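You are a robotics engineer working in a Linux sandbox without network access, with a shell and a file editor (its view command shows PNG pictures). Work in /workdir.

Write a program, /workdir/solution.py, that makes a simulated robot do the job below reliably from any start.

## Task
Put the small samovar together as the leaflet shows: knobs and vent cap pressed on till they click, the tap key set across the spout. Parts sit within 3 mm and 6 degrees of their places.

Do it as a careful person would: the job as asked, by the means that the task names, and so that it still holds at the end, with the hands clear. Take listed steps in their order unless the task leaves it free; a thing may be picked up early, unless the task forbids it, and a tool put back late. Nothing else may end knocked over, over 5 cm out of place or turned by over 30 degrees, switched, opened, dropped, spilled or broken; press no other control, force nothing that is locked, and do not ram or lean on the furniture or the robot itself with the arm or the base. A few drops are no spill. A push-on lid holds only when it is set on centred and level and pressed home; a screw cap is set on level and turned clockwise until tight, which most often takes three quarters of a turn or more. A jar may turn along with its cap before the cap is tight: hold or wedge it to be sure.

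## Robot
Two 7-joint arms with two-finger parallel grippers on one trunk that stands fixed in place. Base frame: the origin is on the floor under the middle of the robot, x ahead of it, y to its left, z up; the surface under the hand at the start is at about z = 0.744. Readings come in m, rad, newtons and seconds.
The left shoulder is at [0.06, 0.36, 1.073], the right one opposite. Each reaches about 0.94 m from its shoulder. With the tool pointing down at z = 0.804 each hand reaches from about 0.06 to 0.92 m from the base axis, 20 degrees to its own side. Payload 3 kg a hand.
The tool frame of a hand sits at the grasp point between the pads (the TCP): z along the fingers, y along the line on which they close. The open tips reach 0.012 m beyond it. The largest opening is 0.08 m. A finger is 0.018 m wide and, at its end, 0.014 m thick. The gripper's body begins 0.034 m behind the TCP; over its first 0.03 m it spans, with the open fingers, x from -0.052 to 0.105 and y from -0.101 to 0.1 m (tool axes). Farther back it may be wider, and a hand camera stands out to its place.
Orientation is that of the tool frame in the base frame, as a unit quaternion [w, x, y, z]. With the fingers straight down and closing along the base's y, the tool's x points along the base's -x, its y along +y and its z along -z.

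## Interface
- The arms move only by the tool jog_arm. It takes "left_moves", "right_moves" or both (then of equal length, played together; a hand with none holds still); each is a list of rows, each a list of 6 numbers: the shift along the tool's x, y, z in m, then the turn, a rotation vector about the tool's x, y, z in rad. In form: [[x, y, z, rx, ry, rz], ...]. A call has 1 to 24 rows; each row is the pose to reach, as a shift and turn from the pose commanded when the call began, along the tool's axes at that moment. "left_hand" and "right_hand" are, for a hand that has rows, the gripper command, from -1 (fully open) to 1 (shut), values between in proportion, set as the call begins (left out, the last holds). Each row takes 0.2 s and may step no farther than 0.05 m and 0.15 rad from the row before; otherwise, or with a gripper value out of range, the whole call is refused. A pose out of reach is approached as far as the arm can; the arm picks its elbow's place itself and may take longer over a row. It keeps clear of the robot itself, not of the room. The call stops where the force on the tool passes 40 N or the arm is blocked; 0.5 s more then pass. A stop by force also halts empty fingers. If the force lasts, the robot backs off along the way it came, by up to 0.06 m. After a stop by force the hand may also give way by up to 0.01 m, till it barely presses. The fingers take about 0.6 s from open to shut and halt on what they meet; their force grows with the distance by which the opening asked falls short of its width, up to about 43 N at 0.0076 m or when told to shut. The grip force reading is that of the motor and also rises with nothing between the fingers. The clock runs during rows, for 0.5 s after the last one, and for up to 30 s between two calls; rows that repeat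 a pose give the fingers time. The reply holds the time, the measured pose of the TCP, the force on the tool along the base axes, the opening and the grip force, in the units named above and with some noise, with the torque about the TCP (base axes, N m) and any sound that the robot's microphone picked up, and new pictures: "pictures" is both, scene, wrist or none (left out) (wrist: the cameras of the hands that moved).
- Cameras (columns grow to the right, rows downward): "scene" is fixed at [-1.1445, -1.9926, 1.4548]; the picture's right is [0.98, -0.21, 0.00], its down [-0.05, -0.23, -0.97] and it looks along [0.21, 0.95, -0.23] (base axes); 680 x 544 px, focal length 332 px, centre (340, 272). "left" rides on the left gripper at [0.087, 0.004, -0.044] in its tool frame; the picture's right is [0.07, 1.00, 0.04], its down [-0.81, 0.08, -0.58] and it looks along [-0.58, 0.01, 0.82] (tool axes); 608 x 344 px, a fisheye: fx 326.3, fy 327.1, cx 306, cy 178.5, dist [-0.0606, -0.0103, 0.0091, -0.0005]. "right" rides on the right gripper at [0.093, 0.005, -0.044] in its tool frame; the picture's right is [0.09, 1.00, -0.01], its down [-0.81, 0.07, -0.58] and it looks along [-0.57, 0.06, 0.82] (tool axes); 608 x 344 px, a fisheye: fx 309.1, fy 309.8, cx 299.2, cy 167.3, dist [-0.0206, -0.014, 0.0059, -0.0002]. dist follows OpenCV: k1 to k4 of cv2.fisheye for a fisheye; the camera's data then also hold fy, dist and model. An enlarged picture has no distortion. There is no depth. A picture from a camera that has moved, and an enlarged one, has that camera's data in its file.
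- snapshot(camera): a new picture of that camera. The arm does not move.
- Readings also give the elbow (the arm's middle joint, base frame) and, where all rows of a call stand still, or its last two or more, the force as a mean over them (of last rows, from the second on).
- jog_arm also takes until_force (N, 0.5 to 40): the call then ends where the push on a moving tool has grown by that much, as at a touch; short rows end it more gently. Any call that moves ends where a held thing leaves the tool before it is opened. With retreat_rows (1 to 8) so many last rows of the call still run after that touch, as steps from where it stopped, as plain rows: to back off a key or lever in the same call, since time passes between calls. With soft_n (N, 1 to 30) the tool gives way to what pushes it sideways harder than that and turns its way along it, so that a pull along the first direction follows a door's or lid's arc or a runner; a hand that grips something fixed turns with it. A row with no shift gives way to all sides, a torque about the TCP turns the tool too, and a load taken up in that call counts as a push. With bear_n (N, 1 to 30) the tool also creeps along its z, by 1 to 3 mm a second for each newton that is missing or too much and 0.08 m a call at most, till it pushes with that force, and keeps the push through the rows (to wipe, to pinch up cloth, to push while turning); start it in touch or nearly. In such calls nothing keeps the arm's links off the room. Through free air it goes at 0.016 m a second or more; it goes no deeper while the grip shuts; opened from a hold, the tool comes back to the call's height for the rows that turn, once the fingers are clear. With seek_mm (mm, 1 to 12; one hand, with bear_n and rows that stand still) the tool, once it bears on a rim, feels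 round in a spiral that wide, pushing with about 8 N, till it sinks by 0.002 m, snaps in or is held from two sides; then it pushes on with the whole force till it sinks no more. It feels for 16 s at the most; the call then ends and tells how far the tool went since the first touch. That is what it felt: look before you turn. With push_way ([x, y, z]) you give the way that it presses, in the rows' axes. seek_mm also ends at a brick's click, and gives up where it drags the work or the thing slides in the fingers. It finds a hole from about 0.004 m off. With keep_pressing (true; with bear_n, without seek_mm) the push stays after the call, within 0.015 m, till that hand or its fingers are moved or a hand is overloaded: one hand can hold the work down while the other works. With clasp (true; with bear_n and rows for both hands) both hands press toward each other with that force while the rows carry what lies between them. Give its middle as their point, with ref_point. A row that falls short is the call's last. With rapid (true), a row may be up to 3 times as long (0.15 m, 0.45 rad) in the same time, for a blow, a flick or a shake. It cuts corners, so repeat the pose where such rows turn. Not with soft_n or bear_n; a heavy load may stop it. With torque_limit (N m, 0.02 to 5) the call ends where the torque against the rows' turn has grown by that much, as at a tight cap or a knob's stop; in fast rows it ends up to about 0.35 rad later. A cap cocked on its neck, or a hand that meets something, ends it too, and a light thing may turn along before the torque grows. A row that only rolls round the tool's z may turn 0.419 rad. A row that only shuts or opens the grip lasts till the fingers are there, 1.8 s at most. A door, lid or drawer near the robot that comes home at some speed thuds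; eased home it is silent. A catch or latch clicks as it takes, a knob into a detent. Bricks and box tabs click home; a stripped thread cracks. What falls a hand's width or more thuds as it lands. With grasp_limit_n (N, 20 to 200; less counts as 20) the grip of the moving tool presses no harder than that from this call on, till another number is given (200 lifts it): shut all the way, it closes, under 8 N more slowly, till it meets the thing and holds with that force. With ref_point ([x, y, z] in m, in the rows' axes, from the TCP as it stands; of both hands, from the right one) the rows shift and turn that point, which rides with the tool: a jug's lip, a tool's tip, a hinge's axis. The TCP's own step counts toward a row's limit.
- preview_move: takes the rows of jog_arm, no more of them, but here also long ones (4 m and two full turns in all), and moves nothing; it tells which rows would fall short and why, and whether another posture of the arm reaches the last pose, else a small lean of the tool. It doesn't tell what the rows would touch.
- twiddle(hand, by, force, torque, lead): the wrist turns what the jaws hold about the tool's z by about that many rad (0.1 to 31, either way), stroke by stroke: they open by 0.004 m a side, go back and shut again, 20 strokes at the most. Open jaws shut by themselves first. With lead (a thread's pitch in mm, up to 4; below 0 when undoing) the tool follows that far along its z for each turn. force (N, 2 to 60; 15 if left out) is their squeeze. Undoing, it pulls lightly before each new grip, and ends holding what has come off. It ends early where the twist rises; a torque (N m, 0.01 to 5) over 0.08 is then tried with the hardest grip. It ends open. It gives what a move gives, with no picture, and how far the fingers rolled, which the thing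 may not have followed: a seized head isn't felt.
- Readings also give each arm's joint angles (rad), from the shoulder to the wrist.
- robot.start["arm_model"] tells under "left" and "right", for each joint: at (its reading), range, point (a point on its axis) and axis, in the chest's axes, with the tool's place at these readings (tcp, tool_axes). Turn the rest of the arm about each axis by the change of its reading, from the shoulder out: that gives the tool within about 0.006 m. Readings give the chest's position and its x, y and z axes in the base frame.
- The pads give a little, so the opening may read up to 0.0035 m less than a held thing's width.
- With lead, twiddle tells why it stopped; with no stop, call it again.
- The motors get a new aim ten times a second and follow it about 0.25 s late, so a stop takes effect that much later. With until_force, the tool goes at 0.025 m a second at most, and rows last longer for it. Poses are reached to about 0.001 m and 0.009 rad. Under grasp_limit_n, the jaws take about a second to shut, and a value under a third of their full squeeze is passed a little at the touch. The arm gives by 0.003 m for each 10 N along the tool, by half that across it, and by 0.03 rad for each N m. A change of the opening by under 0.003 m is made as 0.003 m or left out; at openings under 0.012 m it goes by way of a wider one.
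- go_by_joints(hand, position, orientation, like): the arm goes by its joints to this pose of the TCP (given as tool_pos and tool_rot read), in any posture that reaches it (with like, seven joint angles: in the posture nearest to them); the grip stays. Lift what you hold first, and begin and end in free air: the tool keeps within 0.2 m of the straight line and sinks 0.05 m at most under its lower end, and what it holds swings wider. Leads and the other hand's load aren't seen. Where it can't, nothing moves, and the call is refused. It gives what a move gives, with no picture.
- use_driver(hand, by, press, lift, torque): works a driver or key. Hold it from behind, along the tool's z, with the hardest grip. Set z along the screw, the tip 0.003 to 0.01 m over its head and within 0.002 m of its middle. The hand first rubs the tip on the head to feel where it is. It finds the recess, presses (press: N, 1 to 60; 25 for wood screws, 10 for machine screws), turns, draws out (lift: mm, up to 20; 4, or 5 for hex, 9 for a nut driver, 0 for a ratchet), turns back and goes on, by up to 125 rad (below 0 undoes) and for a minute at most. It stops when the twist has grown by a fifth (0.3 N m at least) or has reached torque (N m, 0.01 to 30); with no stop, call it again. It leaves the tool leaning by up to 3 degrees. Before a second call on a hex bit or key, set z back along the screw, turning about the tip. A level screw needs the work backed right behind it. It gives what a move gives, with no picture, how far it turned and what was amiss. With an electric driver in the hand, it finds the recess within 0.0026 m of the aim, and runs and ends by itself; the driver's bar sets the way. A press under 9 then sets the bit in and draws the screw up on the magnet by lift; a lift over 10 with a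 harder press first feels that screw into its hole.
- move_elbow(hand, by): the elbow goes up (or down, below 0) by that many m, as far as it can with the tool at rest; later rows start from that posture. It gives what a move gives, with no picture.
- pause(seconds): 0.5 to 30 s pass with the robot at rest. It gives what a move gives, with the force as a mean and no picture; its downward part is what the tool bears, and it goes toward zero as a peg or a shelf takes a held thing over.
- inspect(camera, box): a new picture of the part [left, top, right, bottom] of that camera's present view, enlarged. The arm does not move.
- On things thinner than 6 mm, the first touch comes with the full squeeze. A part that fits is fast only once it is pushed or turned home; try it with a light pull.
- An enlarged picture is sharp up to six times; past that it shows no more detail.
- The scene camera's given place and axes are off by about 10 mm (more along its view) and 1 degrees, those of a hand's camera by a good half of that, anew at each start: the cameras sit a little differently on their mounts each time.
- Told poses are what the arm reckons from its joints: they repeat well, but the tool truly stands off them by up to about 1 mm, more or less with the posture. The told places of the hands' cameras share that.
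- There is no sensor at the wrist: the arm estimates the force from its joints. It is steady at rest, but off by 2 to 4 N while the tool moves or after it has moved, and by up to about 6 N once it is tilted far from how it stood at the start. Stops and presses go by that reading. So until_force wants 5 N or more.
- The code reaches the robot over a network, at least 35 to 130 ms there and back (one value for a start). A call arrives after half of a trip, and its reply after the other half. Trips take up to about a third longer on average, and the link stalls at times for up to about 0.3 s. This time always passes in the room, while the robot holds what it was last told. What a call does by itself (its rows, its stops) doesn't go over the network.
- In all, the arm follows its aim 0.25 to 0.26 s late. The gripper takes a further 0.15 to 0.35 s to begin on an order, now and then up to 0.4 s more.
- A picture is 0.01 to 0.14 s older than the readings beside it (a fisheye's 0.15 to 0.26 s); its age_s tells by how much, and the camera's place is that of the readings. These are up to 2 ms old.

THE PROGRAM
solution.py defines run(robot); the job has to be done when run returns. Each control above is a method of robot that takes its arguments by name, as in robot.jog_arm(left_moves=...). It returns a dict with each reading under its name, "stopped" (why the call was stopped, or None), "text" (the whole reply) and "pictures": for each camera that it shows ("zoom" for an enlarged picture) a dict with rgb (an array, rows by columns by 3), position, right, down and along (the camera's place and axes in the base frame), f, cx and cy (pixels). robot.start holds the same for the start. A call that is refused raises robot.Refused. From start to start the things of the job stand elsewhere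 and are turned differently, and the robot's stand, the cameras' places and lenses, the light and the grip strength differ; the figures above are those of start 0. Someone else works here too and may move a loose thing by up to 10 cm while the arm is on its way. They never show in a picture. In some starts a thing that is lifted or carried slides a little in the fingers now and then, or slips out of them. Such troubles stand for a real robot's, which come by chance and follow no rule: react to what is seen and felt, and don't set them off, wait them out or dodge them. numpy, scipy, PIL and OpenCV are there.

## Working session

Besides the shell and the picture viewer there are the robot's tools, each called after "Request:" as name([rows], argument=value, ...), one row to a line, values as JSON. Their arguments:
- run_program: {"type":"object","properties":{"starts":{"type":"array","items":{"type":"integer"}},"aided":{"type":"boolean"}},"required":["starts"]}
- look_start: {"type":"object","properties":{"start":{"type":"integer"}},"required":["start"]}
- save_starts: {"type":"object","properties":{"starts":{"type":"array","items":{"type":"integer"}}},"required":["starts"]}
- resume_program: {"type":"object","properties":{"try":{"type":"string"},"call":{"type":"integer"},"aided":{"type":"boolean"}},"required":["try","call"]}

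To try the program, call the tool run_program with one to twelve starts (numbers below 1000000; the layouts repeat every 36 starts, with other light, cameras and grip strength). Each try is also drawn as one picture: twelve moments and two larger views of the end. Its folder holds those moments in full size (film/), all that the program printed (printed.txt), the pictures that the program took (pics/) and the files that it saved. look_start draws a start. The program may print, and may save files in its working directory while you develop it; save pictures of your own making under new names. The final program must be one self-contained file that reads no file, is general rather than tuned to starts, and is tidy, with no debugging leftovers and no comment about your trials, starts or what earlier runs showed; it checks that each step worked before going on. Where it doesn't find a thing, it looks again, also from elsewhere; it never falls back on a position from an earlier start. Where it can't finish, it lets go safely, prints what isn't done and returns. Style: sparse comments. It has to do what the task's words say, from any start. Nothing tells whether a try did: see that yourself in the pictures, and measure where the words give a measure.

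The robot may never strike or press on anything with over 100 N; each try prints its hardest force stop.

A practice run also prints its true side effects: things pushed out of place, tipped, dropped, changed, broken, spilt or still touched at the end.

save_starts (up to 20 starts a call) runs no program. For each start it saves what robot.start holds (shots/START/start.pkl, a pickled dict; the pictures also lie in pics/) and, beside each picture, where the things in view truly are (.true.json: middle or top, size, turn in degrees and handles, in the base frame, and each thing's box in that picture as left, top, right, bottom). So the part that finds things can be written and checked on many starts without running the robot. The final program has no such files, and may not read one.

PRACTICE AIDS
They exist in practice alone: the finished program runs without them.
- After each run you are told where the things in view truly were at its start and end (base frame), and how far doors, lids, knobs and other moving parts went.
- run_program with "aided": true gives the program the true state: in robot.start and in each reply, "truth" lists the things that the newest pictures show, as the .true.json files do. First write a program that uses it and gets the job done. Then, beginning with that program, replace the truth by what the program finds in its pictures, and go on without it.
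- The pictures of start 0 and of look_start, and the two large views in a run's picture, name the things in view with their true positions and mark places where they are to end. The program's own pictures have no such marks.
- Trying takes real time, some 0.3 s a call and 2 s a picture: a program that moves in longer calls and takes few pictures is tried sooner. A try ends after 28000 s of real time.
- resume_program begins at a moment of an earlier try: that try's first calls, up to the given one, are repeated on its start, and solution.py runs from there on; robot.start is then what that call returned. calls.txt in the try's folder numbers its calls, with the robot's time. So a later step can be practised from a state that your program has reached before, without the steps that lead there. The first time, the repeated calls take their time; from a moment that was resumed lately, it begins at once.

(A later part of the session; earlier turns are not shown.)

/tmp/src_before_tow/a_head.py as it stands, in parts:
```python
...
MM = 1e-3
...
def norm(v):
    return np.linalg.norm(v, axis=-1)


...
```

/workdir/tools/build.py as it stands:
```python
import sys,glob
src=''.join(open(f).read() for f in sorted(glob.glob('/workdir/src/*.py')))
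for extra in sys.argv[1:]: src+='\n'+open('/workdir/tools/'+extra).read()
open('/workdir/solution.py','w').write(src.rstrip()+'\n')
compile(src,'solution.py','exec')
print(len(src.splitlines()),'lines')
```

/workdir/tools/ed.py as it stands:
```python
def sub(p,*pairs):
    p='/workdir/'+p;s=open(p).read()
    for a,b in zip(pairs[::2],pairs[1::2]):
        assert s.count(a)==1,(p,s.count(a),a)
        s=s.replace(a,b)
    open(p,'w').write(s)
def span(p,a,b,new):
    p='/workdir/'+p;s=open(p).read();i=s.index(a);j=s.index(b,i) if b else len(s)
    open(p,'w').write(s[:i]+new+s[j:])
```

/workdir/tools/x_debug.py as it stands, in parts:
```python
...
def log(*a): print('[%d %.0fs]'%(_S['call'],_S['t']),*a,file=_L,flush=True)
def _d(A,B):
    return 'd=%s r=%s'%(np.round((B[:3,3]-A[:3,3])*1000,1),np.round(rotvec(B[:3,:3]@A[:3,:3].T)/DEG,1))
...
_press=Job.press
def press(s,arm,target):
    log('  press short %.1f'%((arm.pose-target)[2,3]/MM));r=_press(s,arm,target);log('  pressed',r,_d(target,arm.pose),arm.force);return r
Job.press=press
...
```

Request:
run_program(starts=[124,126,127,128,129,130], aided=true)

```text
start 124: the program ran to its end; ended at 676 s after 340 calls; force stops 1, the hardest at 40 N; side effects: none; picture: runs/038_start124/film.png
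truly, at the start (base frame, m): trefoil tap key middle [0.878, -0.2, 0.773], turned 31.0 degrees; charcoal basket middle [0.629, -0.062, 0.776], turned 41.0 degrees; samovar lid ring middle [0.761, 0.184, 0.761], turned -173.0 degrees; chimney damper middle [0.581, 0.016, 0.759], turned -63.0 degrees; pierced crown middle [0.696, -0.362, 0.776], turned 102.0 degrees; black lid knob middle [0.77, -0.37, 0.755], turned 14.0 degrees; black lid knob middle [0.719, -0.464, 0.755], turned 121.0 degrees; copper vent cap middle [0.558, -0.082, 0.754], turned 154.0 degrees; samovar body middle [0.699, -0.16, 0.848], turned -109.0 degrees
truly, at the end (base frame, m): trefoil tap key middle [0.628, -0.135, 0.843], turned -110.0 degrees; charcoal basket middle [0.731, -0.171, 0.931], turned 82.0 degrees; samovar lid ring middle [0.731, -0.172, 0.92], turned -110.0 degrees; chimney damper middle [0.731, -0.171, 0.965], turned -85.0 degrees; pierced crown middle [0.732, -0.172, 0.947], turned 67.0 degrees; black lid knob middle [0.746, -0.131, 0.929], turned 112.0 degrees; black lid knob middle [0.716, -0.213, 0.929], turned -80.0 degrees; copper vent cap middle [0.69, -0.157, 0.925], turned 154.0 degrees
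The samovar is put together.

start 126: the program ran to its end; ended at 608 s after 323 calls; force stops 0; side effects: none; picture: runs/038_start126/film.png
truly, at the start (base frame, m): trefoil tap key middle [0.822, -0.521, 0.763], turned -149.0 degrees; charcoal basket middle [0.705, -0.317, 0.766], turned 105.0 degrees; samovar lid ring middle [0.702, 0.183, 0.75], turned 103.0 degrees; chimney damper middle [0.617, 0.065, 0.748], turned 19.0 degrees; pierced crown middle [0.524, -0.016, 0.766], turned -74.0 degrees; black lid knob middle [0.453, -0.344, 0.745], turned 5.0 degrees; black lid knob middle [0.674, 0.036, 0.745], turned 164.0 degrees; copper vent cap middle [0.783, -0.307, 0.743], turned 26.0 degrees
truly, at the end (base frame, m): trefoil tap key middle [0.661, -0.125, 0.836], turned -92.0 degrees; charcoal basket middle [0.773, -0.13, 0.927], turned 118.0 degrees; samovar lid ring middle [0.774, -0.131, 0.915], turned -93.0 degrees; chimney damper middle [0.774, -0.13, 0.962], turned 1.0 degrees; pierced crown middle [0.774, -0.13, 0.943], turned -92.0 degrees; black lid knob middle [0.776, -0.086, 0.924], turned 116.0 degrees; black lid knob middle [0.772, -0.176, 0.924], turned -139.0 degrees; copper vent cap middle [0.729, -0.128, 0.921], turned -7.0 degrees
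The samovar is put together.

start 127: the program ran to its end; ended at 850 s after 378 calls; force stops 0; side effects: none; picture: runs/038_start127/film.png
truly, at the start (base frame, m): trefoil tap key middle [0.67, -0.36, 0.767], turned -104.0 degrees; charcoal basket middle [0.872, -0.272, 0.771], turned -143.0 degrees; samovar lid ring middle [0.687, 0.262, 0.753], turned -145.0 degrees; chimney damper middle [0.43, -0.113, 0.751], turned -60.0 degrees; pierced crown middle [0.428, 0.207, 0.771], turned 27.0 degrees; black lid knob middle [0.51, -0.186, 0.747], turned 76.0 degrees; black lid knob middle [0.548, 0.322, 0.747], turned 10.0 degrees; copper vent cap middle [0.89, -0.053, 0.746], turned 152.0 degrees; samovar body middle [0.66, -0.074, 0.854], turned -92.0 degrees
truly, at the end (base frame, m): trefoil tap key middle [0.378, 0.102, 0.848], turned 69.0 degrees; charcoal basket middle [0.494, 0.053, 0.949], turned -91.0 degrees; samovar lid ring middle [0.494, 0.053, 0.936], turned -113.0 degrees; pierced crown middle [0.494, 0.053, 0.968], turned 49.0 degrees; black lid knob middle [0.513, 0.099, 0.946], turned 66.0 degrees; black lid knob middle [0.474, 0.007, 0.946], turned -84.0 degrees; copper vent cap middle [0.448, 0.073, 0.943], turned -22.0 degrees
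cap: no way was found to fetch it
The samovar is put together.

start 128: the program ran to its end; ended at 708 s after 341 calls; force stops 0; side effects: none; picture: runs/038_start128/film.png
truly, at the start (base frame, m): trefoil tap key middle [0.884, -0.265, 0.762], turned -2.0 degrees; charcoal basket middle [0.393, 0.096, 0.765], turned 26.0 degrees; samovar lid ring middle [0.689, 0.214, 0.749], turned -85.0 degrees; chimney damper middle [0.525, -0.044, 0.747], turned -58.0 degrees; pierced crown middle [0.724, -0.26, 0.765], turned 40.0 degrees; black lid knob middle [0.546, -0.211, 0.744], turned 152.0 degrees; black lid knob middle [0.634, -0.162, 0.744], turned 20.0 degrees; copper vent cap middle [0.737, 0.344, 0.743], turned 128.0 degrees; samovar body middle [0.708, 0.024, 0.839], turned -117.0 degrees
truly, at the end (base frame, m): trefoil tap key middle [0.639, 0.06, 0.834], turned -117.0 degrees; charcoal basket middle [0.739, 0.008, 0.925], turned -2.0 degrees; samovar lid ring middle [0.739, 0.009, 0.913], turned -117.0 degrees; chimney damper middle [0.739, 0.008, 0.96], turned -40.0 degrees; pierced crown middle [0.739, 0.009, 0.942], turned 58.0 degrees; black lid knob middle [0.76, 0.049, 0.923], turned 92.0 degrees; black lid knob middle [0.718, -0.031, 0.923], turned -144.0 degrees; copper vent cap middle [0.699, 0.03, 0.919], turned 92.0 degrees
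The samovar is put together.

start 129: the program ran to its end; ended at 736 s after 353 calls; force stops 0; side effects: none; picture: runs/038_start129/film.png
truly, at the start (base frame, m): trefoil tap key middle [0.477, -0.26, 0.759], turned -113.0 degrees; charcoal basket middle [0.79, 0.227, 0.762], turned 65.0 degrees; samovar lid ring middle [0.716, 0.099, 0.747], turned -11.0 degrees; chimney damper middle [0.522, 0.232, 0.745], turned -173.0 degrees; pierced crown middle [0.86, -0.387, 0.762], turned -137.0 degrees; black lid knob middle [0.507, 0.168, 0.741], turned -113.0 degrees; black lid knob middle [0.721, -0.493, 0.741], turned -150.0 degrees; copper vent cap middle [0.642, -0.34, 0.74], turned 153.0 degrees; samovar body middle [0.721, -0.115, 0.837], turned -138.0 degrees
truly, at the end (base frame, m): trefoil tap key middle [0.668, -0.057, 0.832], turned 42.0 degrees; charcoal basket middle [0.744, -0.141, 0.923], turned 37.0 degrees; samovar lid ring middle [0.744, -0.14, 0.911], turned -138.0 degrees; chimney damper middle [0.745, -0.14, 0.958], turned 155.0 degrees; pierced crown middle [0.745, -0.14, 0.939], turned -125.0 degrees; black lid knob middle [0.711, -0.17, 0.92], turned -108.0 degrees; copper vent cap middle [0.714, -0.107, 0.917], turned 137.0 degrees
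basket: it is no longer where it was
The samovar is put together.

start 130: the program ran to its end; ended at 1219 s after 550 calls; force stops 0; side effects: none; picture: runs/038_start130/film.png
truly, at the start (base frame, m): trefoil tap key middle [0.494, -0.31, 0.769], turned -148.0 degrees; charcoal basket middle [0.75, 0.075, 0.772], turned 49.0 degrees; samovar lid ring middle [0.701, 0.218, 0.756], turned -3.0 degrees; chimney damper middle [0.555, -0.393, 0.754], turned -176.0 degrees; pierced crown middle [0.905, -0.194, 0.772], turned 81.0 degrees; black lid knob middle [0.815, -0.536, 0.751], turned -37.0 degrees; black lid knob middle [0.596, 0.046, 0.751], turned -145.0 degrees; copper vent cap middle [0.449, 0.188, 0.75], turned -86.0 degrees; samovar body middle [0.683, -0.181, 0.846], turned -80.0 degrees
truly, at the end (base frame, m): trefoil tap key middle [0.404, -0.197, 0.841], turned 120.0 degrees; charcoal basket middle [0.501, -0.142, 0.932], turned 47.0 degrees; samovar lid ring middle [0.502, -0.142, 0.92], turned -60.0 degrees; chimney damper middle [0.501, -0.142, 0.966], turned -146.0 degrees; pierced crown middle [0.502, -0.142, 0.948], turned 39.0 degrees; black lid knob middle [0.524, -0.18, 0.929], turned 49.0 degrees; black lid knob middle [0.479, -0.103, 0.929], turned 91.0 degrees; copper vent cap middle [0.463, -0.164, 0.925], turned -118.0 degrees
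basket: it is not in the fingers
basket: it has shifted
basket: it has shifted
lid: it is not in the fingers
knob: it is not in the fingers
crown: it is not in the fingers
The samovar is put together.
```

```bash
cd /workdir; f(){ grep -v "go_ \|None None\|search_seats\|follow_body" $1/log.txt | cut -c1-190; }; f runs/038_start124 | grep -B6 -A4 "passed its limit"; echo; f runs/038_start127 | sed 's/F \[[^]]*\]//' | grep "plan\|tow\|FAILED\|stock"; echo; f runs/038_start130 | sed 's/F \[[^]]*\]//' | grep "left the tool\|FAILED\|grasp"
```

```text
[257 554s] identify cap 0.88 [ 0.5576 -0.0827  0.7545] tilt 0
[260 559s]     jog r grasp=45 [0.5568, -0.0829, 0.7628] F [1.1, 0.6, -0.4] w 0.0145 30.8 
[264 566s]   fit021 look_at_seat lid sup 0.82 d=[-0.3 -0.1  0.1] r=[-0.  -0.   0.3]
[265 566s]   fit022 look_at_load cap sup 0.85 d=[-0.  -0.  -0.3] r=[ 0.1 -0.2  0. ]
[269 571s]     jog r until=7 [0.6886, -0.1571, 0.9352] F [2.4, 1.9, 0.1] w 0.0145 31.1 stopped in row 8 (right hand): TOUCH
[269 571s]   press short 1.4
[275 579s]     jog r  [0.6895, -0.1569, 0.9322] F [-2.3, 1.4, 2.8] w 0.0145 30.4 stopped in row 3 (right hand): the force on the tool passed its limit at 40 N (the readings are from after th
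[276 580s]   pressed False d=[ 0.5  0.4 -1.6] r=[ 0.  -0.4 -0. ] [-1.1  1.7  1.3]
[280 583s]   fit023 look_at_result cap sup 0.93 d=[-0.1  0.3  1.7] r=[-0.1  0.   0. ]
[283 590s]     jog r until=7 [0.6864, -0.1559, 0.9468] F [-1.1, 1.4, 6.7] w 0.0 21.6 
[283 590s]   press short 1.8

[100 220s] take_stock body 1.00 lid 0.85 crown 0.83 damper 0.82 knob 0.78 key 0.79 basket 0.77 knob 0.86 cap 0.81
[113 292s] tow_body 
[113 292s]   plan key [ 0.6699 -0.36    0.7671] -> [0.4214 0.1101 0.8186] False right cost 1.6 lean 30/30 0.3s
[134 337s]   plan basket [ 0.8716 -0.2717  0.7708] -> [0.5279 0.0445 0.9165] False right cost 0.7 lean 10/10 0.8s
[155 381s]   plan lid [0.6863 0.2625 0.7533] -> [0.5285 0.0448 0.9208] False left cost 0.7 lean 0/0 1.0s
[177 428s]   plan knob [0.5473 0.3222 0.7474] -> [0.5025 0.0025 0.9347] False left cost 5.4 lean 25/65 7.8s
[205 488s]   plan knob [ 0.5097 -0.1856  0.7474] -> [0.556  0.087  0.9347] False left cost 7.0 lean 15/75 2.1s
[233 550s] tow_body FAILED no way was found to fetch it
[233 550s] fit FAILED no way was found to fetch it
[261 606s] take_stock body 1.00 lid 1.00 crown 0.83 damper 0.82 knob 1.00 key 1.00 basket 1.00 knob 1.00 cap 0.81
[261 606s]   plan cap [ 0.8894 -0.052   0.7459] -> [ 0.552  -0.124   0.7379] True right cost 6.5 lean 50/50 4.8s
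[274 648s] tow_body 
[274 648s]   plan cap [ 0.8894 -0.052   0.7459] -> [ 0.552  -0.128   0.7379] True right cost 6.5 lean 50/50 4.9s
[297 706s]   plan cap [ 0.5522 -0.1278  0.7459] -> [0.4473 0.0731 0.9347] False right cost 1.7 lean 0/0 1.4s
[323 752s]   plan damper [ 0.4301 -0.1127  0.7512] -> [0.4931 0.0528 0.9754] False right cost 0.1 lean 0/0 0.8s
[346 791s]   plan crown [0.4281 0.208  0.7708] -> [0.4931 0.0536 0.9345] False left cost 0.3 lean 0/0 1.0s

[93 232s]     jog r grasp=45 [0.6097, -0.1939, 0.8312]  w 0.0211 25.3 
[107 295s]     jog r grasp=45 [0.4444, -0.0029, 0.8312]  w 0.0211 24.6 
[121 329s]     jog r grasp=45 [0.4945, -0.3125, 0.7772]  w 0.03 25.1 
[145 377s]     jog l grasp=45 [0.7492, 0.0757, 0.806]  w 0.0317 25.5 
[147 380s]     jog l  [0.7022, 0.0358, 0.8267]  w 0.0 18.8 stopped in row 5 (left hand): the held thing left the tool
[148 381s] fit FAILED it is not in the fingers
[189 456s] fit FAILED it has shifted
[193 461s] fit FAILED it has shifted
[201 472s]     jog r grasp=45 [0.7308, 0.0577, 0.8038]  w 0.031 25.2 
[227 527s]     jog l grasp=45 [0.7021, 0.2195, 0.7698]  w 0.0415 25.5 
[229 530s]     jog l  [0.6447, 0.1142, 0.7933]  w 0.0 19.8 stopped in row 7 (left hand): the held thing left the tool
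[230 532s] fit FAILED it is not in the fingers
[276 618s]     jog l grasp=45 [0.6673, 0.161, 0.7702]  w 0.0415 24.9 
[297 671s]     jog l grasp=45 [0.5915, 0.043, 0.7587]  w 0.0163 25.1 
[322 737s]     jog r grasp=45 [0.8182, -0.5384, 0.7591]  w 0.0163 25.0 
[324 744s]     jog r  [0.7171, -0.3341, 0.7799]  w 0.0 19.5 stopped in row 24 (right hand): the held thing left the tool
[325 745s] fit FAILED it is not in the fingers
[366 834s]     jog r grasp=45 [0.7282, -0.3423, 0.7596]  w 0.0158 25.2 
[390 906s]     jog l grasp=45 [0.523, 0.0488, 0.7582]  w 0.0163 24.9 
[413 964s]     jog r grasp=45 [0.5215, 0.0517, 0.7573]  w 0.0163 25.0 
[436 1005s]     jog r grasp=45 [0.4486, 0.1868, 0.7593]  w 0.0154 24.6 
[458 1042s]     jog r grasp=45 [0.5545, -0.3939, 0.7679]  w 0.011 24.9 
[478 1075s]     jog r grasp=45 [0.9054, -0.1941, 0.7992]  w 0.0545 25.2 
[480 1079s]     jog r  [0.8306, -0.1849, 0.8727]  w 0.011 0.1 stopped in row 8 (right hand): the held thing left the tool
[481 1080s] fit FAILED it is not in the fingers
[527 1176s]     jog l grasp=45 [0.7902, -0.0881, 0.7736]  w 0.054 24.4 
```

```bash
cd /workdir/tools; python - <<'EOF'
from ed import *
sub('tools/x_debug.py','''    log('  press short %.1f'%((arm.pose-target)[2,3]/MM));r=_press(s,arm,target);log('  pressed',r,_d(target,arm.pose),arm.force);return r''',
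'''    seq=[];rd=arm.read
    def read(r):rd(r);seq.append('%.1f/%.0f'%((arm.pose-target)[2,3]/MM,norm(arm.force)))
    arm.read=read;z=(arm.pose-target)[2,3]/MM
    r=_press(s,arm,target);del arm.read;log('  pressed',r,'%.1f'%z,*seq);return r''')
EOF
cd ..; python tools/build.py x_debug.py
```

```text
2273 lines
```

Request:
run_program(starts=[160,154,144,147,163,166], aided=true)

```text
start 160: the program ran to its end; ended at 715 s after 335 calls; force stops 0; side effects: none; picture: runs/039_start160/film.png
truly, at the start (base frame, m): trefoil tap key middle [0.878, -0.2, 0.773], turned 31.0 degrees; charcoal basket middle [0.629, -0.062, 0.776], turned 41.0 degrees; samovar lid ring middle [0.761, 0.184, 0.761], turned -173.0 degrees; chimney damper middle [0.581, 0.016, 0.759], turned -63.0 degrees; pierced crown middle [0.696, -0.362, 0.776], turned 102.0 degrees; black lid knob middle [0.77, -0.37, 0.755], turned 14.0 degrees; black lid knob middle [0.719, -0.464, 0.755], turned 121.0 degrees; copper vent cap middle [0.558, -0.082, 0.754], turned 154.0 degrees; samovar body middle [0.699, -0.16, 0.848], turned -109.0 degrees
truly, at the end (base frame, m): trefoil tap key middle [0.628, -0.135, 0.843], turned 71.0 degrees; charcoal basket middle [0.73, -0.171, 0.931], turned 82.0 degrees; samovar lid ring middle [0.731, -0.172, 0.92], turned -109.0 degrees; chimney damper middle [0.73, -0.17, 0.965], turned -85.0 degrees; pierced crown middle [0.731, -0.171, 0.947], turned 67.0 degrees; black lid knob middle [0.745, -0.131, 0.929], turned 97.0 degrees; copper vent cap middle [0.69, -0.157, 0.925], turned 149.0 degrees
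The samovar is put together.

start 154: the program ran to its end; ended at 609 s after 303 calls; force stops 0; side effects: none; picture: runs/039_start154/film.png
truly, at the start (base frame, m): trefoil tap key middle [0.676, -0.258, 0.763], turned 20.0 degrees; charcoal basket middle [0.639, 0.096, 0.766], turned -91.0 degrees; samovar lid ring middle [0.712, 0.259, 0.751], turned -144.0 degrees; chimney damper middle [0.504, -0.081, 0.749], turned -78.0 degrees; pierced crown middle [0.802, -0.337, 0.766], turned -90.0 degrees; black lid knob middle [0.591, 0.053, 0.746], turned 113.0 degrees; black lid knob middle [0.755, 0.076, 0.746], turned -172.0 degrees; copper vent cap middle [0.473, -0.004, 0.744], turned 148.0 degrees; samovar body middle [0.645, -0.09, 0.839], turned -139.0 degrees
truly, at the end (base frame, m): trefoil tap key middle [0.596, -0.032, 0.834], turned -139.0 degrees; charcoal basket middle [0.667, -0.116, 0.922], turned -110.0 degrees; samovar lid ring middle [0.667, -0.116, 0.911], turned -140.0 degrees; chimney damper middle [0.667, -0.116, 0.956], turned -71.0 degrees; pierced crown middle [0.667, -0.115, 0.938], turned -65.0 degrees; black lid knob middle [0.7, -0.088, 0.92], turned 70.0 degrees; black lid knob middle [0.634, -0.144, 0.92], turned -167.0 degrees; copper vent cap middle [0.639, -0.082, 0.916], turned 143.0 degrees
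The samovar is put together.

start 144: the program ran to its end; ended at 626 s after 326 calls; force stops 0; side effects: none; picture: runs/039_start144/film.png
truly, at the start (base frame, m): trefoil tap key middle [0.796, -0.496, 0.771], turned -53.0 degrees; charcoal basket middle [0.571, -0.002, 0.774], turned -59.0 degrees; samovar lid ring middle [0.765, -0.013, 0.758], turned 3.0 degrees; chimney damper middle [0.543, -0.197, 0.756], turned 40.0 degrees; pierced crown middle [0.612, -0.411, 0.774], turned -124.0 degrees; black lid knob middle [0.547, -0.253, 0.752], turned -168.0 degrees; black lid knob middle [0.789, -0.421, 0.752], turned 161.0 degrees; copper vent cap middle [0.498, -0.344, 0.751], turned 36.0 degrees
truly, at the end (base frame, m): trefoil tap key middle [0.66, -0.199, 0.845], turned -115.0 degrees; charcoal basket middle [0.765, -0.247, 0.938], turned -79.0 degrees; samovar lid ring middle [0.765, -0.248, 0.926], turned -115.0 degrees; chimney damper middle [0.765, -0.247, 0.974], turned 30.0 degrees; pierced crown middle [0.765, -0.248, 0.955], turned -133.0 degrees; black lid knob middle [0.745, -0.289, 0.935], turned -85.0 degrees
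knob: it is not in the fingers
The samovar is put together.

start 147: the program ran to its end; ended at 758 s after 352 calls; force stops 0; side effects: none; picture: runs/039_start147/film.png
truly, at the start (base frame, m): trefoil tap key middle [0.653, -0.3, 0.773], turned 12.0 degrees; charcoal basket middle [0.462, -0.051, 0.777], turned -36.0 degrees; samovar lid ring middle [0.694, 0.275, 0.759], turned 162.0 degrees; chimney damper middle [0.883, -0.102, 0.757], turned 6.0 degrees; pierced crown middle [0.609, 0.199, 0.777], turned 89.0 degrees; black lid knob middle [0.703, -0.322, 0.753], turned 104.0 degrees; black lid knob middle [0.596, 0.319, 0.753], turned 40.0 degrees; copper vent cap middle [0.495, 0.3, 0.752], turned 137.0 degrees; samovar body middle [0.656, -0.127, 0.859], turned -49.0 degrees
truly, at the end (base frame, m): trefoil tap key middle [0.51, 0.127, 0.853], turned -127.0 degrees; charcoal basket middle [0.609, 0.051, 0.954], turned -42.0 degrees; samovar lid ring middle [0.609, 0.051, 0.941], turned -128.0 degrees; chimney damper middle [0.608, 0.051, 0.992], turned -23.0 degrees; pierced crown middle [0.61, 0.05, 0.972], turned 142.0 degrees; black lid knob middle [0.579, 0.012, 0.951], turned -98.0 degrees; copper vent cap middle [0.57, 0.081, 0.947], turned 115.0 degrees
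The samovar is put together.

start 163: the program ran to its end; ended at 909 s after 411 calls; force stops 0; side effects: none; picture: runs/039_start163/film.png
truly, at the start (base frame, m): trefoil tap key middle [0.67, -0.36, 0.767], turned -104.0 degrees; charcoal basket middle [0.872, -0.272, 0.771], turned -143.0 degrees; samovar lid ring middle [0.687, 0.262, 0.753], turned -145.0 degrees; chimney damper middle [0.43, -0.113, 0.751], turned -60.0 degrees; pierced crown middle [0.428, 0.207, 0.771], turned 27.0 degrees; black lid knob middle [0.51, -0.186, 0.747], turned 76.0 degrees; black lid knob middle [0.548, 0.322, 0.747], turned 10.0 degrees; copper vent cap middle [0.89, -0.053, 0.746], turned 152.0 degrees; samovar body middle [0.66, -0.074, 0.854], turned -92.0 degrees
truly, at the end (base frame, m): trefoil tap key middle [0.385, 0.132, 0.848], turned 59.0 degrees; charcoal basket middle [0.494, 0.067, 0.949], turned -98.0 degrees; samovar lid ring middle [0.494, 0.068, 0.936], turned -121.0 degrees; chimney damper middle [0.494, 0.068, 0.988], turned -60.0 degrees; pierced crown middle [0.494, 0.068, 0.968], turned 72.0 degrees; black lid knob middle [0.52, 0.111, 0.946], turned 59.0 degrees; black lid knob middle [0.469, 0.025, 0.946], turned 77.0 degrees; copper vent cap middle [0.451, 0.094, 0.943], turned -103.0 degrees
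knob: it is no longer where it was
cap: no way was found to fetch it
The samovar is put together.

start 166: the program ran to its end; ended at 1002 s after 428 calls; force stops 1, the hardest at 40 N; side effects: none; picture: runs/039_start166/film.png
truly, at the start (base frame, m): trefoil tap key middle [0.494, -0.31, 0.769], turned -148.0 degrees; charcoal basket middle [0.75, 0.075, 0.772], turned 49.0 degrees; samovar lid ring middle [0.701, 0.218, 0.756], turned -3.0 degrees; chimney damper middle [0.555, -0.393, 0.754], turned -176.0 degrees; pierced crown middle [0.905, -0.194, 0.772], turned 81.0 degrees; black lid knob middle [0.815, -0.536, 0.751], turned -37.0 degrees; black lid knob middle [0.596, 0.046, 0.751], turned -145.0 degrees; copper vent cap middle [0.449, 0.188, 0.75], turned -86.0 degrees; samovar body middle [0.683, -0.181, 0.846], turned -80.0 degrees
truly, at the end (base frame, m): trefoil tap key middle [0.42, -0.036, 0.841], turned 68.0 degrees; charcoal basket middle [0.525, -0.079, 0.932], turned 27.0 degrees; samovar lid ring middle [0.525, -0.079, 0.92], turned -111.0 degrees; chimney damper middle [0.525, -0.079, 0.966], turned -138.0 degrees; pierced crown middle [0.526, -0.078, 0.948], turned 104.0 degrees; black lid knob middle [0.509, -0.12, 0.929], turned -130.0 degrees; black lid knob middle [0.542, -0.037, 0.929], turned -127.0 degrees; copper vent cap middle [0.484, -0.062, 0.925], turned -108.0 degrees
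body: the body did not get to its new place
key: it has shifted
knob: it is not in the fingers
The samovar is put together.
```

```bash
cd /workdir; ls; ls runs | tail -20; wc -l src/*; cat src/j_job.py
```

```text
pics
runs
shots
solution.py
src
start0
tools
view
036_start119
036_start120
037_start118
037_start121
037_start122
037_start123
037_start124
037_start125
038_start124
038_start126
038_start127
038_start128
038_start129
038_start130
039_start144
039_start147
039_start154
039_start160
039_start163
039_start166
   118 src/a_head.py
    96 src/b_lathe.py
   121 src/c_kit.py
   342 src/d_vision.py
   143 src/f_kin.py
   132 src/g_arm.py
   488 src/h_room.py
   315 src/i_plan.py
   437 src/j_job.py
  2192 total
# ---------------------------------------------------------------- the job

class Job(Room):
    """Takes the parts one by one to their seats."""

    def assemble(self):
        self.look_round()
        with contextlib.suppress(Failed):
            self.persist(self.make_room, "body", 3)
        for name in STEPS:
            self.persist(self.fit, name)
        self.square_lid()
        key = self.named("key")[0]
        self.things.remove(key)
        if not self.search_seats("key"):
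            self.add(key)
        elif self.undone():
            self.persist(self.fit, "key")

    def square_lid(self):
        """Turns the lid back by a knob if the later steps have turned it."""
        lid = self.named("lid")[0]
        for attempt in range(4):
            self.follow_body()
            off = heading((inv(lid.T) @ self.body.T)[:, 0])
            if abs(off) < 3.5 * DEG:
                return
            knob = self.named("knob")[attempt % 2]
            plan = plan_move(self, knob, knob.T)
            with contextlib.suppress(Failed):
                if plan:
                    self.approach(plan.arm, plan.opening, *pick_poses(self, knob, plan))
                    self.grasp(knob, plan)
                    self.swivel(plan.arm, lid.T, off)
        raise Failed("the lid's vent does not face the spout")

    def undone(self):
        return [name for k, name in enumerate(STEPS)
                if sum(thing.seated for thing in self.named(name)) < STEPS[:k + 1].count(name)]

    def look_round(self):
        for offset in (0, 0.04, -0.04):
            overview = self.measure_body(offset)
            if overview:
                return self.take_stock(overview)
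        raise Failed("the body was not found")

    def make_room(self, *_):
        """Moves the body, while it is still bare, if it bars a part or a seat."""
        for thing in self.things[1:]:
            if not unbarred(self, thing):
                self.tow_body(plan_tow(self, [thing]))
        if not knobs_can_go_on(self):
            self.tow_body(plan_tow(self))

    def persist(self, step, name, attempts=10):
        for attempt in range(attempts):
            try:
                return step(name, attempt > 0)
            except Failed as trouble:
                print(f"{name}: {trouble}")
                self.put_back()
                if isinstance(trouble, Lost):
                    self.search(name, attempt % 3)
        raise Failed(f"the {name} could not be fitted")

    def put_back(self):
        """Sets down whatever a hand still holds, if possible where it came from."""
        for arm in self.arms:
            for _ in range(2):
                with contextlib.suppress(Failed):
                    if arm.load:
                        self.make_way(arm)
                        self.set_down(arm, arm.origin)
            if arm.load:
                arm.run([shifted(arm.goal, (self.table - arm.goal[2, 3]) * UP)], until_force=8)
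                self.things.remove(self.release(arm))

    def stand_back(self):
        self.put_back()
        for arm in self.arms:
            self.park(arm)

    def search(self, name, variant):
        """Looks everything over, in one of three ways, after something has moved or fallen."""
        if name in self.wanted() and self.search_seats(name):
            return
        for aside in (0, 0.03, -0.03):
            overview = self.overview((0, 0.04, -0.04)[variant] + aside)
            if self.follow_body(overview):
                break
        else:
            raise Failed("the body is no longer to be seen")
        self.take_stock(overview, variant)
        for lid in self.named("lid"):
            for turns in SIDES:
                if lid.seated and name in self.wanted():
                    top = carry(lid.T, 13 * MM * lid.shape.scale * UP)
                    view = self.peer(top, 0.09, 0.3, lid, turns)
                    thing = view and self.identify([name], top, view, radius=0.06)
                    if thing and thing.sure:
                        self.add(thing)

    def search_seats(self, name):
        """Whether a part that isn't known to be anywhere is on a seat of its own."""
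        shape = self.kit[name]
        for seat in self.seats(name):
            thing = Thing(name, shape, seat)
            view = self.peer(carry(seat, 2 * shape.middle), shape.radius + 35 * MM, 0.25, name == "lid" and thing)
            if view is None:
                continue
            guesses = [shifted(seat @ spun(a * DEG), z * UP) for z in np.arange(0, thing.size("travel"), 3 * MM)
                       for a in range(0, 360 // KEYED.get(name, 360), 15)]
            others = self.around(thing.middle, 0.05)
            thing.T, thing.score = locate(shape, guesses, [view], 3 * MM, (1, 1, 3, 2, 2, 10), others=others)
            if thing.sure:
                self.add(thing)
                return True
        return False

    def settled(self, thing, seat):
        """Whether a part is down on a seat, or only needs pressing."""
        T = inv(seat) @ thing.T
        high, askew = (thing.size("travel") + MM, 12 * DEG) if thing.name in CLICKS else (2 * MM, 3 * DEG)
        return -2 * MM < T[2, 3] < high and angle(T[:3, 2], UP) < askew and norm(T[:2, 3]) < 2.5 * MM

    def in_place(self, thing):
        folds = KEYED.get(thing.name, 0)
        return any(abs(wrap(folds * heading((inv(seat) @ thing.T)[:, 0]))) <= folds * 3 * DEG
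                   for seat in self.seats(thing.name) if self.settled(thing, seat))

    def fit(self, name, may_clear):
        for _ in range(7):
            loose = [thing for thing in self.named(name) if not thing.seated]
            if not loose:
                raise Lost("it is not to be seen")
            thing = next(filter(self.in_place, loose), None)
            if thing:
                thing.seated = name not in CLICKS or self.push_home(thing)
            else:
                thing, plan = plan_step(self, loose, goals_for(self, name))
                if plan is None and may_clear:
                    thing, plan = plan_clearing(self, loose)
                if plan is None:
                    self.tow_body(plan_tow(self, loose, name) if may_clear else None)
                    continue
                self.pick(thing, plan)
                if self.on_table(plan.goal):
                    self.set_down(plan.arm, plan.goal, plan.rough)
                elif upturned_lid(thing):
                    self.hand_over(plan.arm, plan.goal)
                elif self.settled(thing, plan.goal) and apart(thing.T, plan.goal)[1] < 35 * DEG:
                    self.swivel(plan.arm, thing.T, heading((inv(thing.T) @ plan.goal)[:, 0]))
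                    thing.T = plan.goal
                    self.look_at_result(plan.arm, thing)
                else:
                    self.insert(plan.arm, plan.goal)
            if thing.seated:
                thing.score = 1.0
                return
        raise Failed("it does not sit right")

    def tow_body(self, tow):
        """Slides the body over the table by its tap, once the way is clear."""
        if tow is None:
            raise Lost("no way was found to fetch it")
        arm, spots, opening = tow.arm, self.spots, tow.width + 14 * MM
        for thing in tow.blockers:
            self.spots = spots[cKDTree(np.array(tow.path + tow.poses)[:, :2, 3]).query(spots[:, :2])[0] > 0.17]
            plan = plan_step(self, [thing], ())[1]
            self.spots = spots
            if plan is None:
                raise Lost("no room could be made for the body")
            self.pick(thing, plan)
            self.set_down(plan.arm, plan.goal, plan.rough)
        self.approach(arm, opening, *tow.poses)
        moved = not arm.run(tow.poses[1:2], 10 * MM, until_force=12)
        if moved:
            arm.grip(0, grasp_limit_n=45)
            moved = abs(arm.width - tow.width) < 3.5 * MM and not arm.run(tow.poses[2:-1], 21 * MM, True)
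            arm.grip(opening)
        arm.run([backed(arm.goal)], 15 * MM, until_force=12)
        if moved:
            self.move(self.body, tow.path[-1])
            self.clutter = self.clutter[norm((self.clutter - tow.path[0][:3, 3])[:, :2]) > 0.1]
        if not moved or not self.follow_body():
            raise Lost("the body did not get to its new place")

    def picture_of(self, arm, focus, span, *things):
        """A new picture, and what may hide the things in it."""
        view = arm.zoom(focus, span)
        return view, self.around(focus, 0.05, *things) + [(Fingers(arm.width), view.told @ inv(arm.mount))]

    def approach(self, arm, opening, *poses, alone=True):
        if alone:
            self.make_way(arm)
        arm.grip(opening)
        self.spurned.append(poses[1])
        if not self.go(arm, *poses):
            self.park(arm, 0.05)
            if not self.go(arm, *poses):
                raise Failed("the arm found no way to it")
        self.spurned.pop()

    def pick(self, thing, plan):
        arm = plan.arm
        if np.inf in rehearse(self, thing, plan, self.obstacles(thing), parked=False):
            self.park(arm, 0.05)
        self.approach(arm, plan.opening, *pick_poses(self, thing, plan))
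        view, others = self.picture_of(arm, thing.middle, thing.shape.radius + 12 * MM, thing)
        T, support = locate(thing.shape, [thing.T], [view], 12 * MM, ON_TABLE, others=others)
        other = self.identify([thing.name], thing.spot, view, without=thing, thorough=support < 0.65)
        if other and other.evidence > 1.25 * (support - 0.5) * Trace(thing.shape, T, view, others[:-1]).length:
            T, support = other.T, other.score
        shift, turn = apart(thing.T, T)
        if support < (0.3 if shift < 2.5 * MM and turn < 4 * DEG else 0.5):
            self.things.remove(thing)
            self.spurned.append(thing.T @ plan.grip @ plan.roll)
            raise Lost("it is no longer where it was")
        thing.T = T
        if shift > 4 * MM or turn > 8 * DEG:
            raise Failed("it has shifted")
        self.grasp(thing, plan)
        self.check_load(arm)

    def grasp(self, thing, plan):
        arm, target = plan.arm, thing.T @ plan.grip @ plan.roll
        stop = arm.run([backed(target, 0.8 * APPROACH)]) or arm.run([target], 10 * MM, until_force=12)
        if stop or not arm.reach(target, 0.8 * MM):
            self.spurned.append(target)
            arm.run([backed(target)])
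            raise Lost("the fingers met something on the way down")
        if thing.name == "key" and carry(thing.T, thing.size("grip") * UP)[2] < self.table + 9 * MM:
            arm.run([shifted(arm.goal, -2.2 * MM * UP)], MM, strained=True)
        arm.grip(0, grasp_limit_n=45)
        arm.load, arm.hold, arm.origin = thing, plan.roll @ inv(arm.pose) @ thing.T, thing.T
        arm.held_width, arm.free_opening = arm.width if plan.rough else thing.size("width"), plan.opening

    def check_load(self, arm):
        empty = arm.squeeze < 10 or arm.width < 1.5 * MM
        if empty or not -4 * MM < arm.width - arm.held_width < 2 * MM:
            self.things.remove(arm.load if empty else self.release(arm))
            arm.load = None
            raise Lost("it is not in the fingers")

    def release(self, arm):
        thing, arm.load = arm.load, None
        arm.grip(max(arm.width + 10 * MM, arm.free_opening))
        arm.run([backed(arm.goal)], 15 * MM)
        return thing

    def look_at_load(self, arm):
        """Measures how the part sits in the fingers."""
        thing = arm.load
        thing.T = arm.pose @ arm.hold
        view, others = self.picture_of(arm, thing.middle, thing.shape.radius + 10 * MM, thing)
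        tool = others[-1][1]
        guesses = [tool @ frame(d * MM * UP, rot_y(a * DEG)) @ arm.hold
                   for a in (0, -5, 5, -11, 11, -18, 18) for d in (0, 4)]
        T, support = locate(thing.shape, guesses, [view], 6 * MM, (2, 1, 2, 3, 5, 2), False, tool[:3, :3], others)
        if support > 0.45:
            arm.hold = inv(tool) @ T
        thing.T = tool @ arm.hold

    def look_at_seat(self, arm, goal):
        """The goal pose anew, where a picture shows well what the part goes on."""
        thing = arm.load
        thing.T = arm.pose @ arm.hold
        host = self.named(SEATS[thing.name][0])[0]
        mouth = goal[:3, 3] + 0.5 * thing.size("travel") * UP
        if angle(arm.view_from(arm.pose).eye - mouth, UP) > 84 * DEG:
            return goal
        shape, riders = self.outline(host)
        view, others = self.picture_of(arm, mouth, 0.05, host, *riders)
        T, support = locate(shape, [host.T], [view], 4 * MM, (2, 2, 0.2, 0.01, 0.01, 1), others=others)
        if support < 0.3 and Trace(shape, T, view, others).length > 0.08:
            raise Lost("its seat is not where it was")
        if support > 0.55:
            goal = T @ inv(host.T) @ goal
            self.move(host, T)
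        return goal

    def swivel(self, arm, axis, by):
        """Turns what the hand grips about a pose's z, without lifting it, and lets go."""
        arm.run([axis @ spun(a) @ inv(axis) @ arm.goal for a in np.linspace(0, by, 8)], until_force=12)
        self.release(arm)

    def carry_over(self, arm, goal):
        arm.run([shifted(arm.goal, self.rise(arm.load, arm.pose @ arm.hold) * UP)], 15 * MM)
        self.check_load(arm)
        poses = place_poses(self, arm.load, goal, inv(arm.hold))
        there = False
        try:
            there = self.go(arm, *poses) or (not arm.run([backed(arm.goal)], until_force=12) and self.go(arm, *poses))
        finally:
            arm.rest()
            self.check_load(arm)
            self.spurned += [] if there else [poses[1]]
        if not there:
            raise Failed("the arm found no way to carry it")

    def set_down(self, arm, goal, rough=True):
        self.carry_over(arm, goal)
        if not rough:
            self.look_at_load(arm)
        target = goal @ inv(arm.hold)
        arm.run([shifted(target, self.rise(arm.load, goal) * UP)])
        arm.run([shifted(target, z * MM * UP) for z in np.arange(6.5, -1.1, -1.5)], 4 * MM, until_force=7)
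        self.check_load(arm)
        thing = self.release(arm)
        self.things.remove(thing)
        thing.T = goal
        found = self.identify([thing.name], thing.spot, arm.zoom(thing.middle, thing.shape.radius + 20 * MM))
        if found is None:
            raise Lost("it did not stay where it was set down")
        self.add(found)

    def hand_over(self, arm, goal):
        """Passes the lid to the other hand, which takes its collar and sets it down the right way up."""
        lid, other = arm.load, self.arms[arm is self.arms[0]]
        self.carry_over(arm, goal)
        lid.T = goal = arm.pose @ arm.hold
        facing = rot_x(-other.side * np.pi / 2) @ DOWN @ rot_z(-other.side * np.pi / 2)
        grip = frame((lid.shape.height + MM) * UP, goal[:3, :3].T @ facing)
        self.approach(other, lid.opening, backed(goal @ grip), goal @ grip, alone=False)
        view, others = self.picture_of(other, lid.middle, lid.shape.radius + 12 * MM, lid)
        guesses = [goal @ frame(z * MM * UP) for z in (0, 5, -5)]
        lid.T, support = locate(lid.shape, guesses, [view], 8 * MM, (3, 3, 3, 6, 0.1, 6), False, others=others)
        if support < 0.45:
            raise Lost("it is not seen in the fingers")
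        lid.T = frame(lid.T[:3, 3], turn_onto(goal[:3, 2], lid.T[:3, 2]) @ goal[:3, :3])
        self.grasp(lid, Plan(other, grip, np.eye(4), None, lid.opening, False, 0))
        self.release(arm)
        self.park(arm)
        spot = next(spot for spot in free_spots(self, lid) if spot[1] * other.side > -0.15)
        other.origin = frame(spot, DOWN @ grip[:3, :3].T)
        self.set_down(other, other.origin)

    def insert(self, arm, goal):
        thing = arm.load
        travel = thing.size("travel")
        self.carry_over(arm, goal)
        arm.clicked = False
        for aside in [np.zeros(3)] * 2 + [rot_z(a * DEG)[0] * 2 * MM for a in (0, 180, 60, 240, 120, 300)]:
            goal = self.look_at_seat(arm, goal)
            target = self.line_up(arm, shifted(goal, aside), travel)
            depths = np.r_[2:9:2, 12:travel / MM:5, travel / MM + np.r_[2:11:2]] * MM
            arm.run([shifted(arm.goal, -d * UP) for d in depths], until_force=7)
            short = arm.pose[2, 3] - target[2, 3]
            if arm.clicked or (thing.name in CLICKS and -3 * MM < short < travel - MM):
                thing.seated = self.press(arm, target)
                short = max(arm.pose[2, 3] - target[2, 3], 0)
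                if thing.seated or short < 3.5 * MM:
                    break
            self.check_load(arm)
            if -3 * MM < short < 3.5 * MM:
                break
            arm.run([shifted(arm.goal, (travel + 30 * MM - short) * UP)], 10 * MM)
            if short < 0:
                raise Lost("its seat is not where it was")
        else:
            self.spurned.append(target)
            raise Lost("it would not go in")
        self.release(arm)
        thing.T = goal
        if not thing.seated:
            self.look_at_result(arm, thing)

    def line_up(self, arm, goal, travel):
        """Brings the part just over its seat. Gives the tool pose with the part home."""
        for _ in range(3):
            self.check_load(arm)
            self.look_at_load(arm)
            target = goal @ inv(arm.hold)
            if norm((arm.pose - target)[:2, 3]) < 4 * MM and apart(arm.pose, target)[1] < 3 * DEG:
                break
            arm.run([shifted(target, (travel + HOVER) * UP)], until_force=12)
        above = shifted(target, (travel + 4 * MM) * UP)
        if arm.run([above], 8 * MM, until_force=12):
            arm.run([shifted(arm.goal, 20 * MM * UP)])
            raise Lost("something is in the way over its seat")
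        arm.reach(above, 0.6 * MM)
        return target

    def look_at_result(self, arm, thing):
        view, others = self.picture_of(arm, thing.middle, thing.shape.radius + 10 * MM, thing)
        guesses = [shifted(thing.T, z * MM * UP) for z in (0, 3, 6)]
        thing.T, support = locate(thing.shape, guesses, [view], 3 * MM, (1.5, 1.5, 2, 2, 2, 4), others=others)
        if support < 0.5:
            self.things.remove(thing)
            raise Lost("it is not seen on its seat")

    def press(self, arm, target):
        """Pushes straight down harder and harder till the part clicks, then eases off. Whether it clicked."""
        idle, line = arm.force, arm.pose[:2, 3]
        for _ in range(18):
            push = norm(arm.force - idle)
            if arm.clicked or push > 31 or arm.pose[2, 3] < target[2, 3] - 3 * MM:
                break
            step = np.r_[0.8 * (line - arm.pose[:2, 3]).clip(-MM, MM), np.interp(push, (8, 22), (-3, -1)) * MM]
            if arm.run([shifted(arm.goal, step)] * 2, 1.5 * MM, strained=True):
                break
        arm.run([frame(arm.pose[:3, 3], arm.goal[:3, :3])], 3 * MM, strained=True)
        return arm.clicked

    def push_home(self, thing):
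        """Presses a part that stands on its pin with the shut fingertips. Whether it is home."""
        seat = min(self.seats(thing.name), key=lambda T: apart(T, thing.T)[0])
        plan = plan_move(self, thing, seat) or plan_move(self, thing, seat, rough=True)
        if plan is None:
            raise Failed("no way was found to press it")
        arm, R = plan.arm, (plan.goal @ plan.grip)[:3, :3]
        tip = R @ np.array([np.clip(-40 * R[2, 0], -6, 6), 0, 12]) * MM
        target = frame(carry(seat, 2 * thing.shape.middle) - tip, R)
        above = shifted(target, 25 * MM * UP)
        self.approach(arm, 0, above, shifted(target, 12 * MM * UP))
        arm.clicked = False
        arm.run([shifted(target, -3 * MM * UP)], 3 * MM, until_force=7)
        clicked = self.press(arm, target)
        arm.run([above, backed(above, 25 * MM)], 15 * MM)
        thing.T = seat
        if not clicked:
            self.spurned.append(plan.goal @ plan.grip)
            arm.grip(thing.opening)
            self.look_at_result(arm, thing)
        return clicked or thing.T[2, 3] - seat[2, 3] < MM


def run(robot):
    job = Job(robot)
    try:
        job.assemble()
    except Exception as trouble:
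        print(f"Stopped: {trouble}. Not done: {', '.join(job.undone()) or 'the last checks'}.")
    else:
        print("The samovar is put together.")
    job.stand_back()
```

```bash
cd /workdir; grep -n "pressed\|force\|stopp" runs/039_start166/log.txt | grep -v "None None" | cut -c1-260 | head -40; grep -h "pressed" runs/039_*/log.txt | cut -c1-260 | head -40
```

```text
16:[104 279s]     jog r  [0.6074, -0.1866, 0.832] F [-1.9, 1.6, 0.4] w 0.0213 28.1 stopped in row 3 (right hand): the force on the tool passed its limit at 40 N (the readings are from after the stop)
39:[166 456s]     jog r until=7 [0.4194, -0.0361, 0.8499] F [2.3, -2.3, 0.3] w 0.03 28.8 stopped in row 11 (right hand): TOUCH
52:[193 514s]     jog l until=7 [0.5241, -0.0784, 0.9654] F [-2.5, 0.1, 1.8] w 0.0315 27.8 stopped in row 16 (left hand): TOUCH
61:[216 555s]     jog l until=7 [0.525, -0.0778, 0.9433] F [-1.8, 1.1, -2.6] w 0.041 28.2 stopped in row 16 (left hand): TOUCH
69:[236 611s]     jog l  [0.4348, 0.1796, 0.879] F [-1.9, 0.5, -2.4] w 0.0 21.1 heard: thud | stopped in row 5 (left hand): the held thing left the tool
86:[295 736s]     jog l until=7 [0.5483, -0.0311, 0.9372] F [0.7, 0.9, -2.8] w 0.016 28.0 stopped in row 8 (left hand): TOUCH
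88:[300 742s]   pressed True 1.9 1.8/4 1.7/11 1.6/14 0.5/17 0.6/3
104:[345 853s]     jog l until=7 [0.5024, -0.125, 0.9351] F [-0.8, -2.2, 2.8] w 0.016 27.9 stopped in row 8 (left hand): TOUCH
106:[349 858s]   pressed True 1.7 1.5/10 1.4/18 0.6/20 0.7/3
114:[369 896s]     jog l until=7 [0.4842, -0.062, 0.9394] F [-2.6, -0.5, 1.5] w 0.0152 28.3 stopped in row 5 (left hand): TOUCH
116:[374 902s]   pressed True 6.3 3.7/3 2.0/6 1.9/11 0.7/16 0.7/3
125:[397 948s]     jog r until=7 [0.5246, -0.0783, 0.9803] F [-0.7, -2.5, 1.0] w 0.011 28.4 stopped in row 9 (right hand): TOUCH
134:[417 983s]     jog r until=7 [0.5255, -0.0789, 0.9746] F [-1.4, -1.4, -0.2] w 0.0543 28.4 stopped in row 18 (right hand): TOUCH
[165 334s]   pressed True 1.6 1.5/11 1.4/17 1.3/22 0.4/25 0.5/5
[250 502s]   pressed True 1.6 1.5/11 1.4/16 1.2/21 0.3/23 0.3/5
[275 547s]   pressed True 1.8 1.6/9 1.5/14 1.4/19 1.3/21 0.4/22 0.4/5
[204 468s]   pressed True 2.6 2.4/6 2.3/13 2.1/17 0.9/20 1.0/5
[254 586s]   pressed True 5.6 2.5/5 -0.4/5 -0.6/10 -1.6/16 -1.6/5
[279 623s]   pressed True 5.9 3.3/1 1.2/3 1.0/11 0.9/13 0.1/19 0.1/2
[178 389s]   pressed True 1.4 1.3/7 1.2/12 1.1/17 1.1/20 0.9/22 0.2/23 0.3/2
[220 463s]   pressed True 1.1 1.0/4 0.9/10 0.8/13 0.7/17 -0.2/20 -0.1/4
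[246 508s]   pressed True 1.6 1.5/6 1.4/10 1.3/16 -0.0/17 -0.0/2
[207 480s]   pressed True 1.6 1.4/7 1.2/13 0.0/14 0.0/3
[256 579s]   pressed True 1.5 1.3/8 1.2/14 1.1/17 -0.0/19 0.1/5
[284 635s]   pressed True 1.7 1.5/5 1.4/10 0.2/15 0.3/1
[248 572s]   pressed True 7.6 5.3/3 2.0/3 1.7/8 1.6/13 1.5/17 0.6/21 0.6/3
[274 628s]   pressed True 1.8 1.6/9 0.5/16 0.6/6
[359 819s]   pressed True 1.5 1.3/4 0.3/9 0.3/2
[300 742s]   pressed True 1.9 1.8/4 1.7/11 1.6/14 0.5/17 0.6/3
[349 858s]   pressed True 1.7 1.5/10 1.4/18 0.6/20 0.7/3
[374 902s]   pressed True 6.3 3.7/3 2.0/6 1.9/11 0.7/16 0.7/3
```

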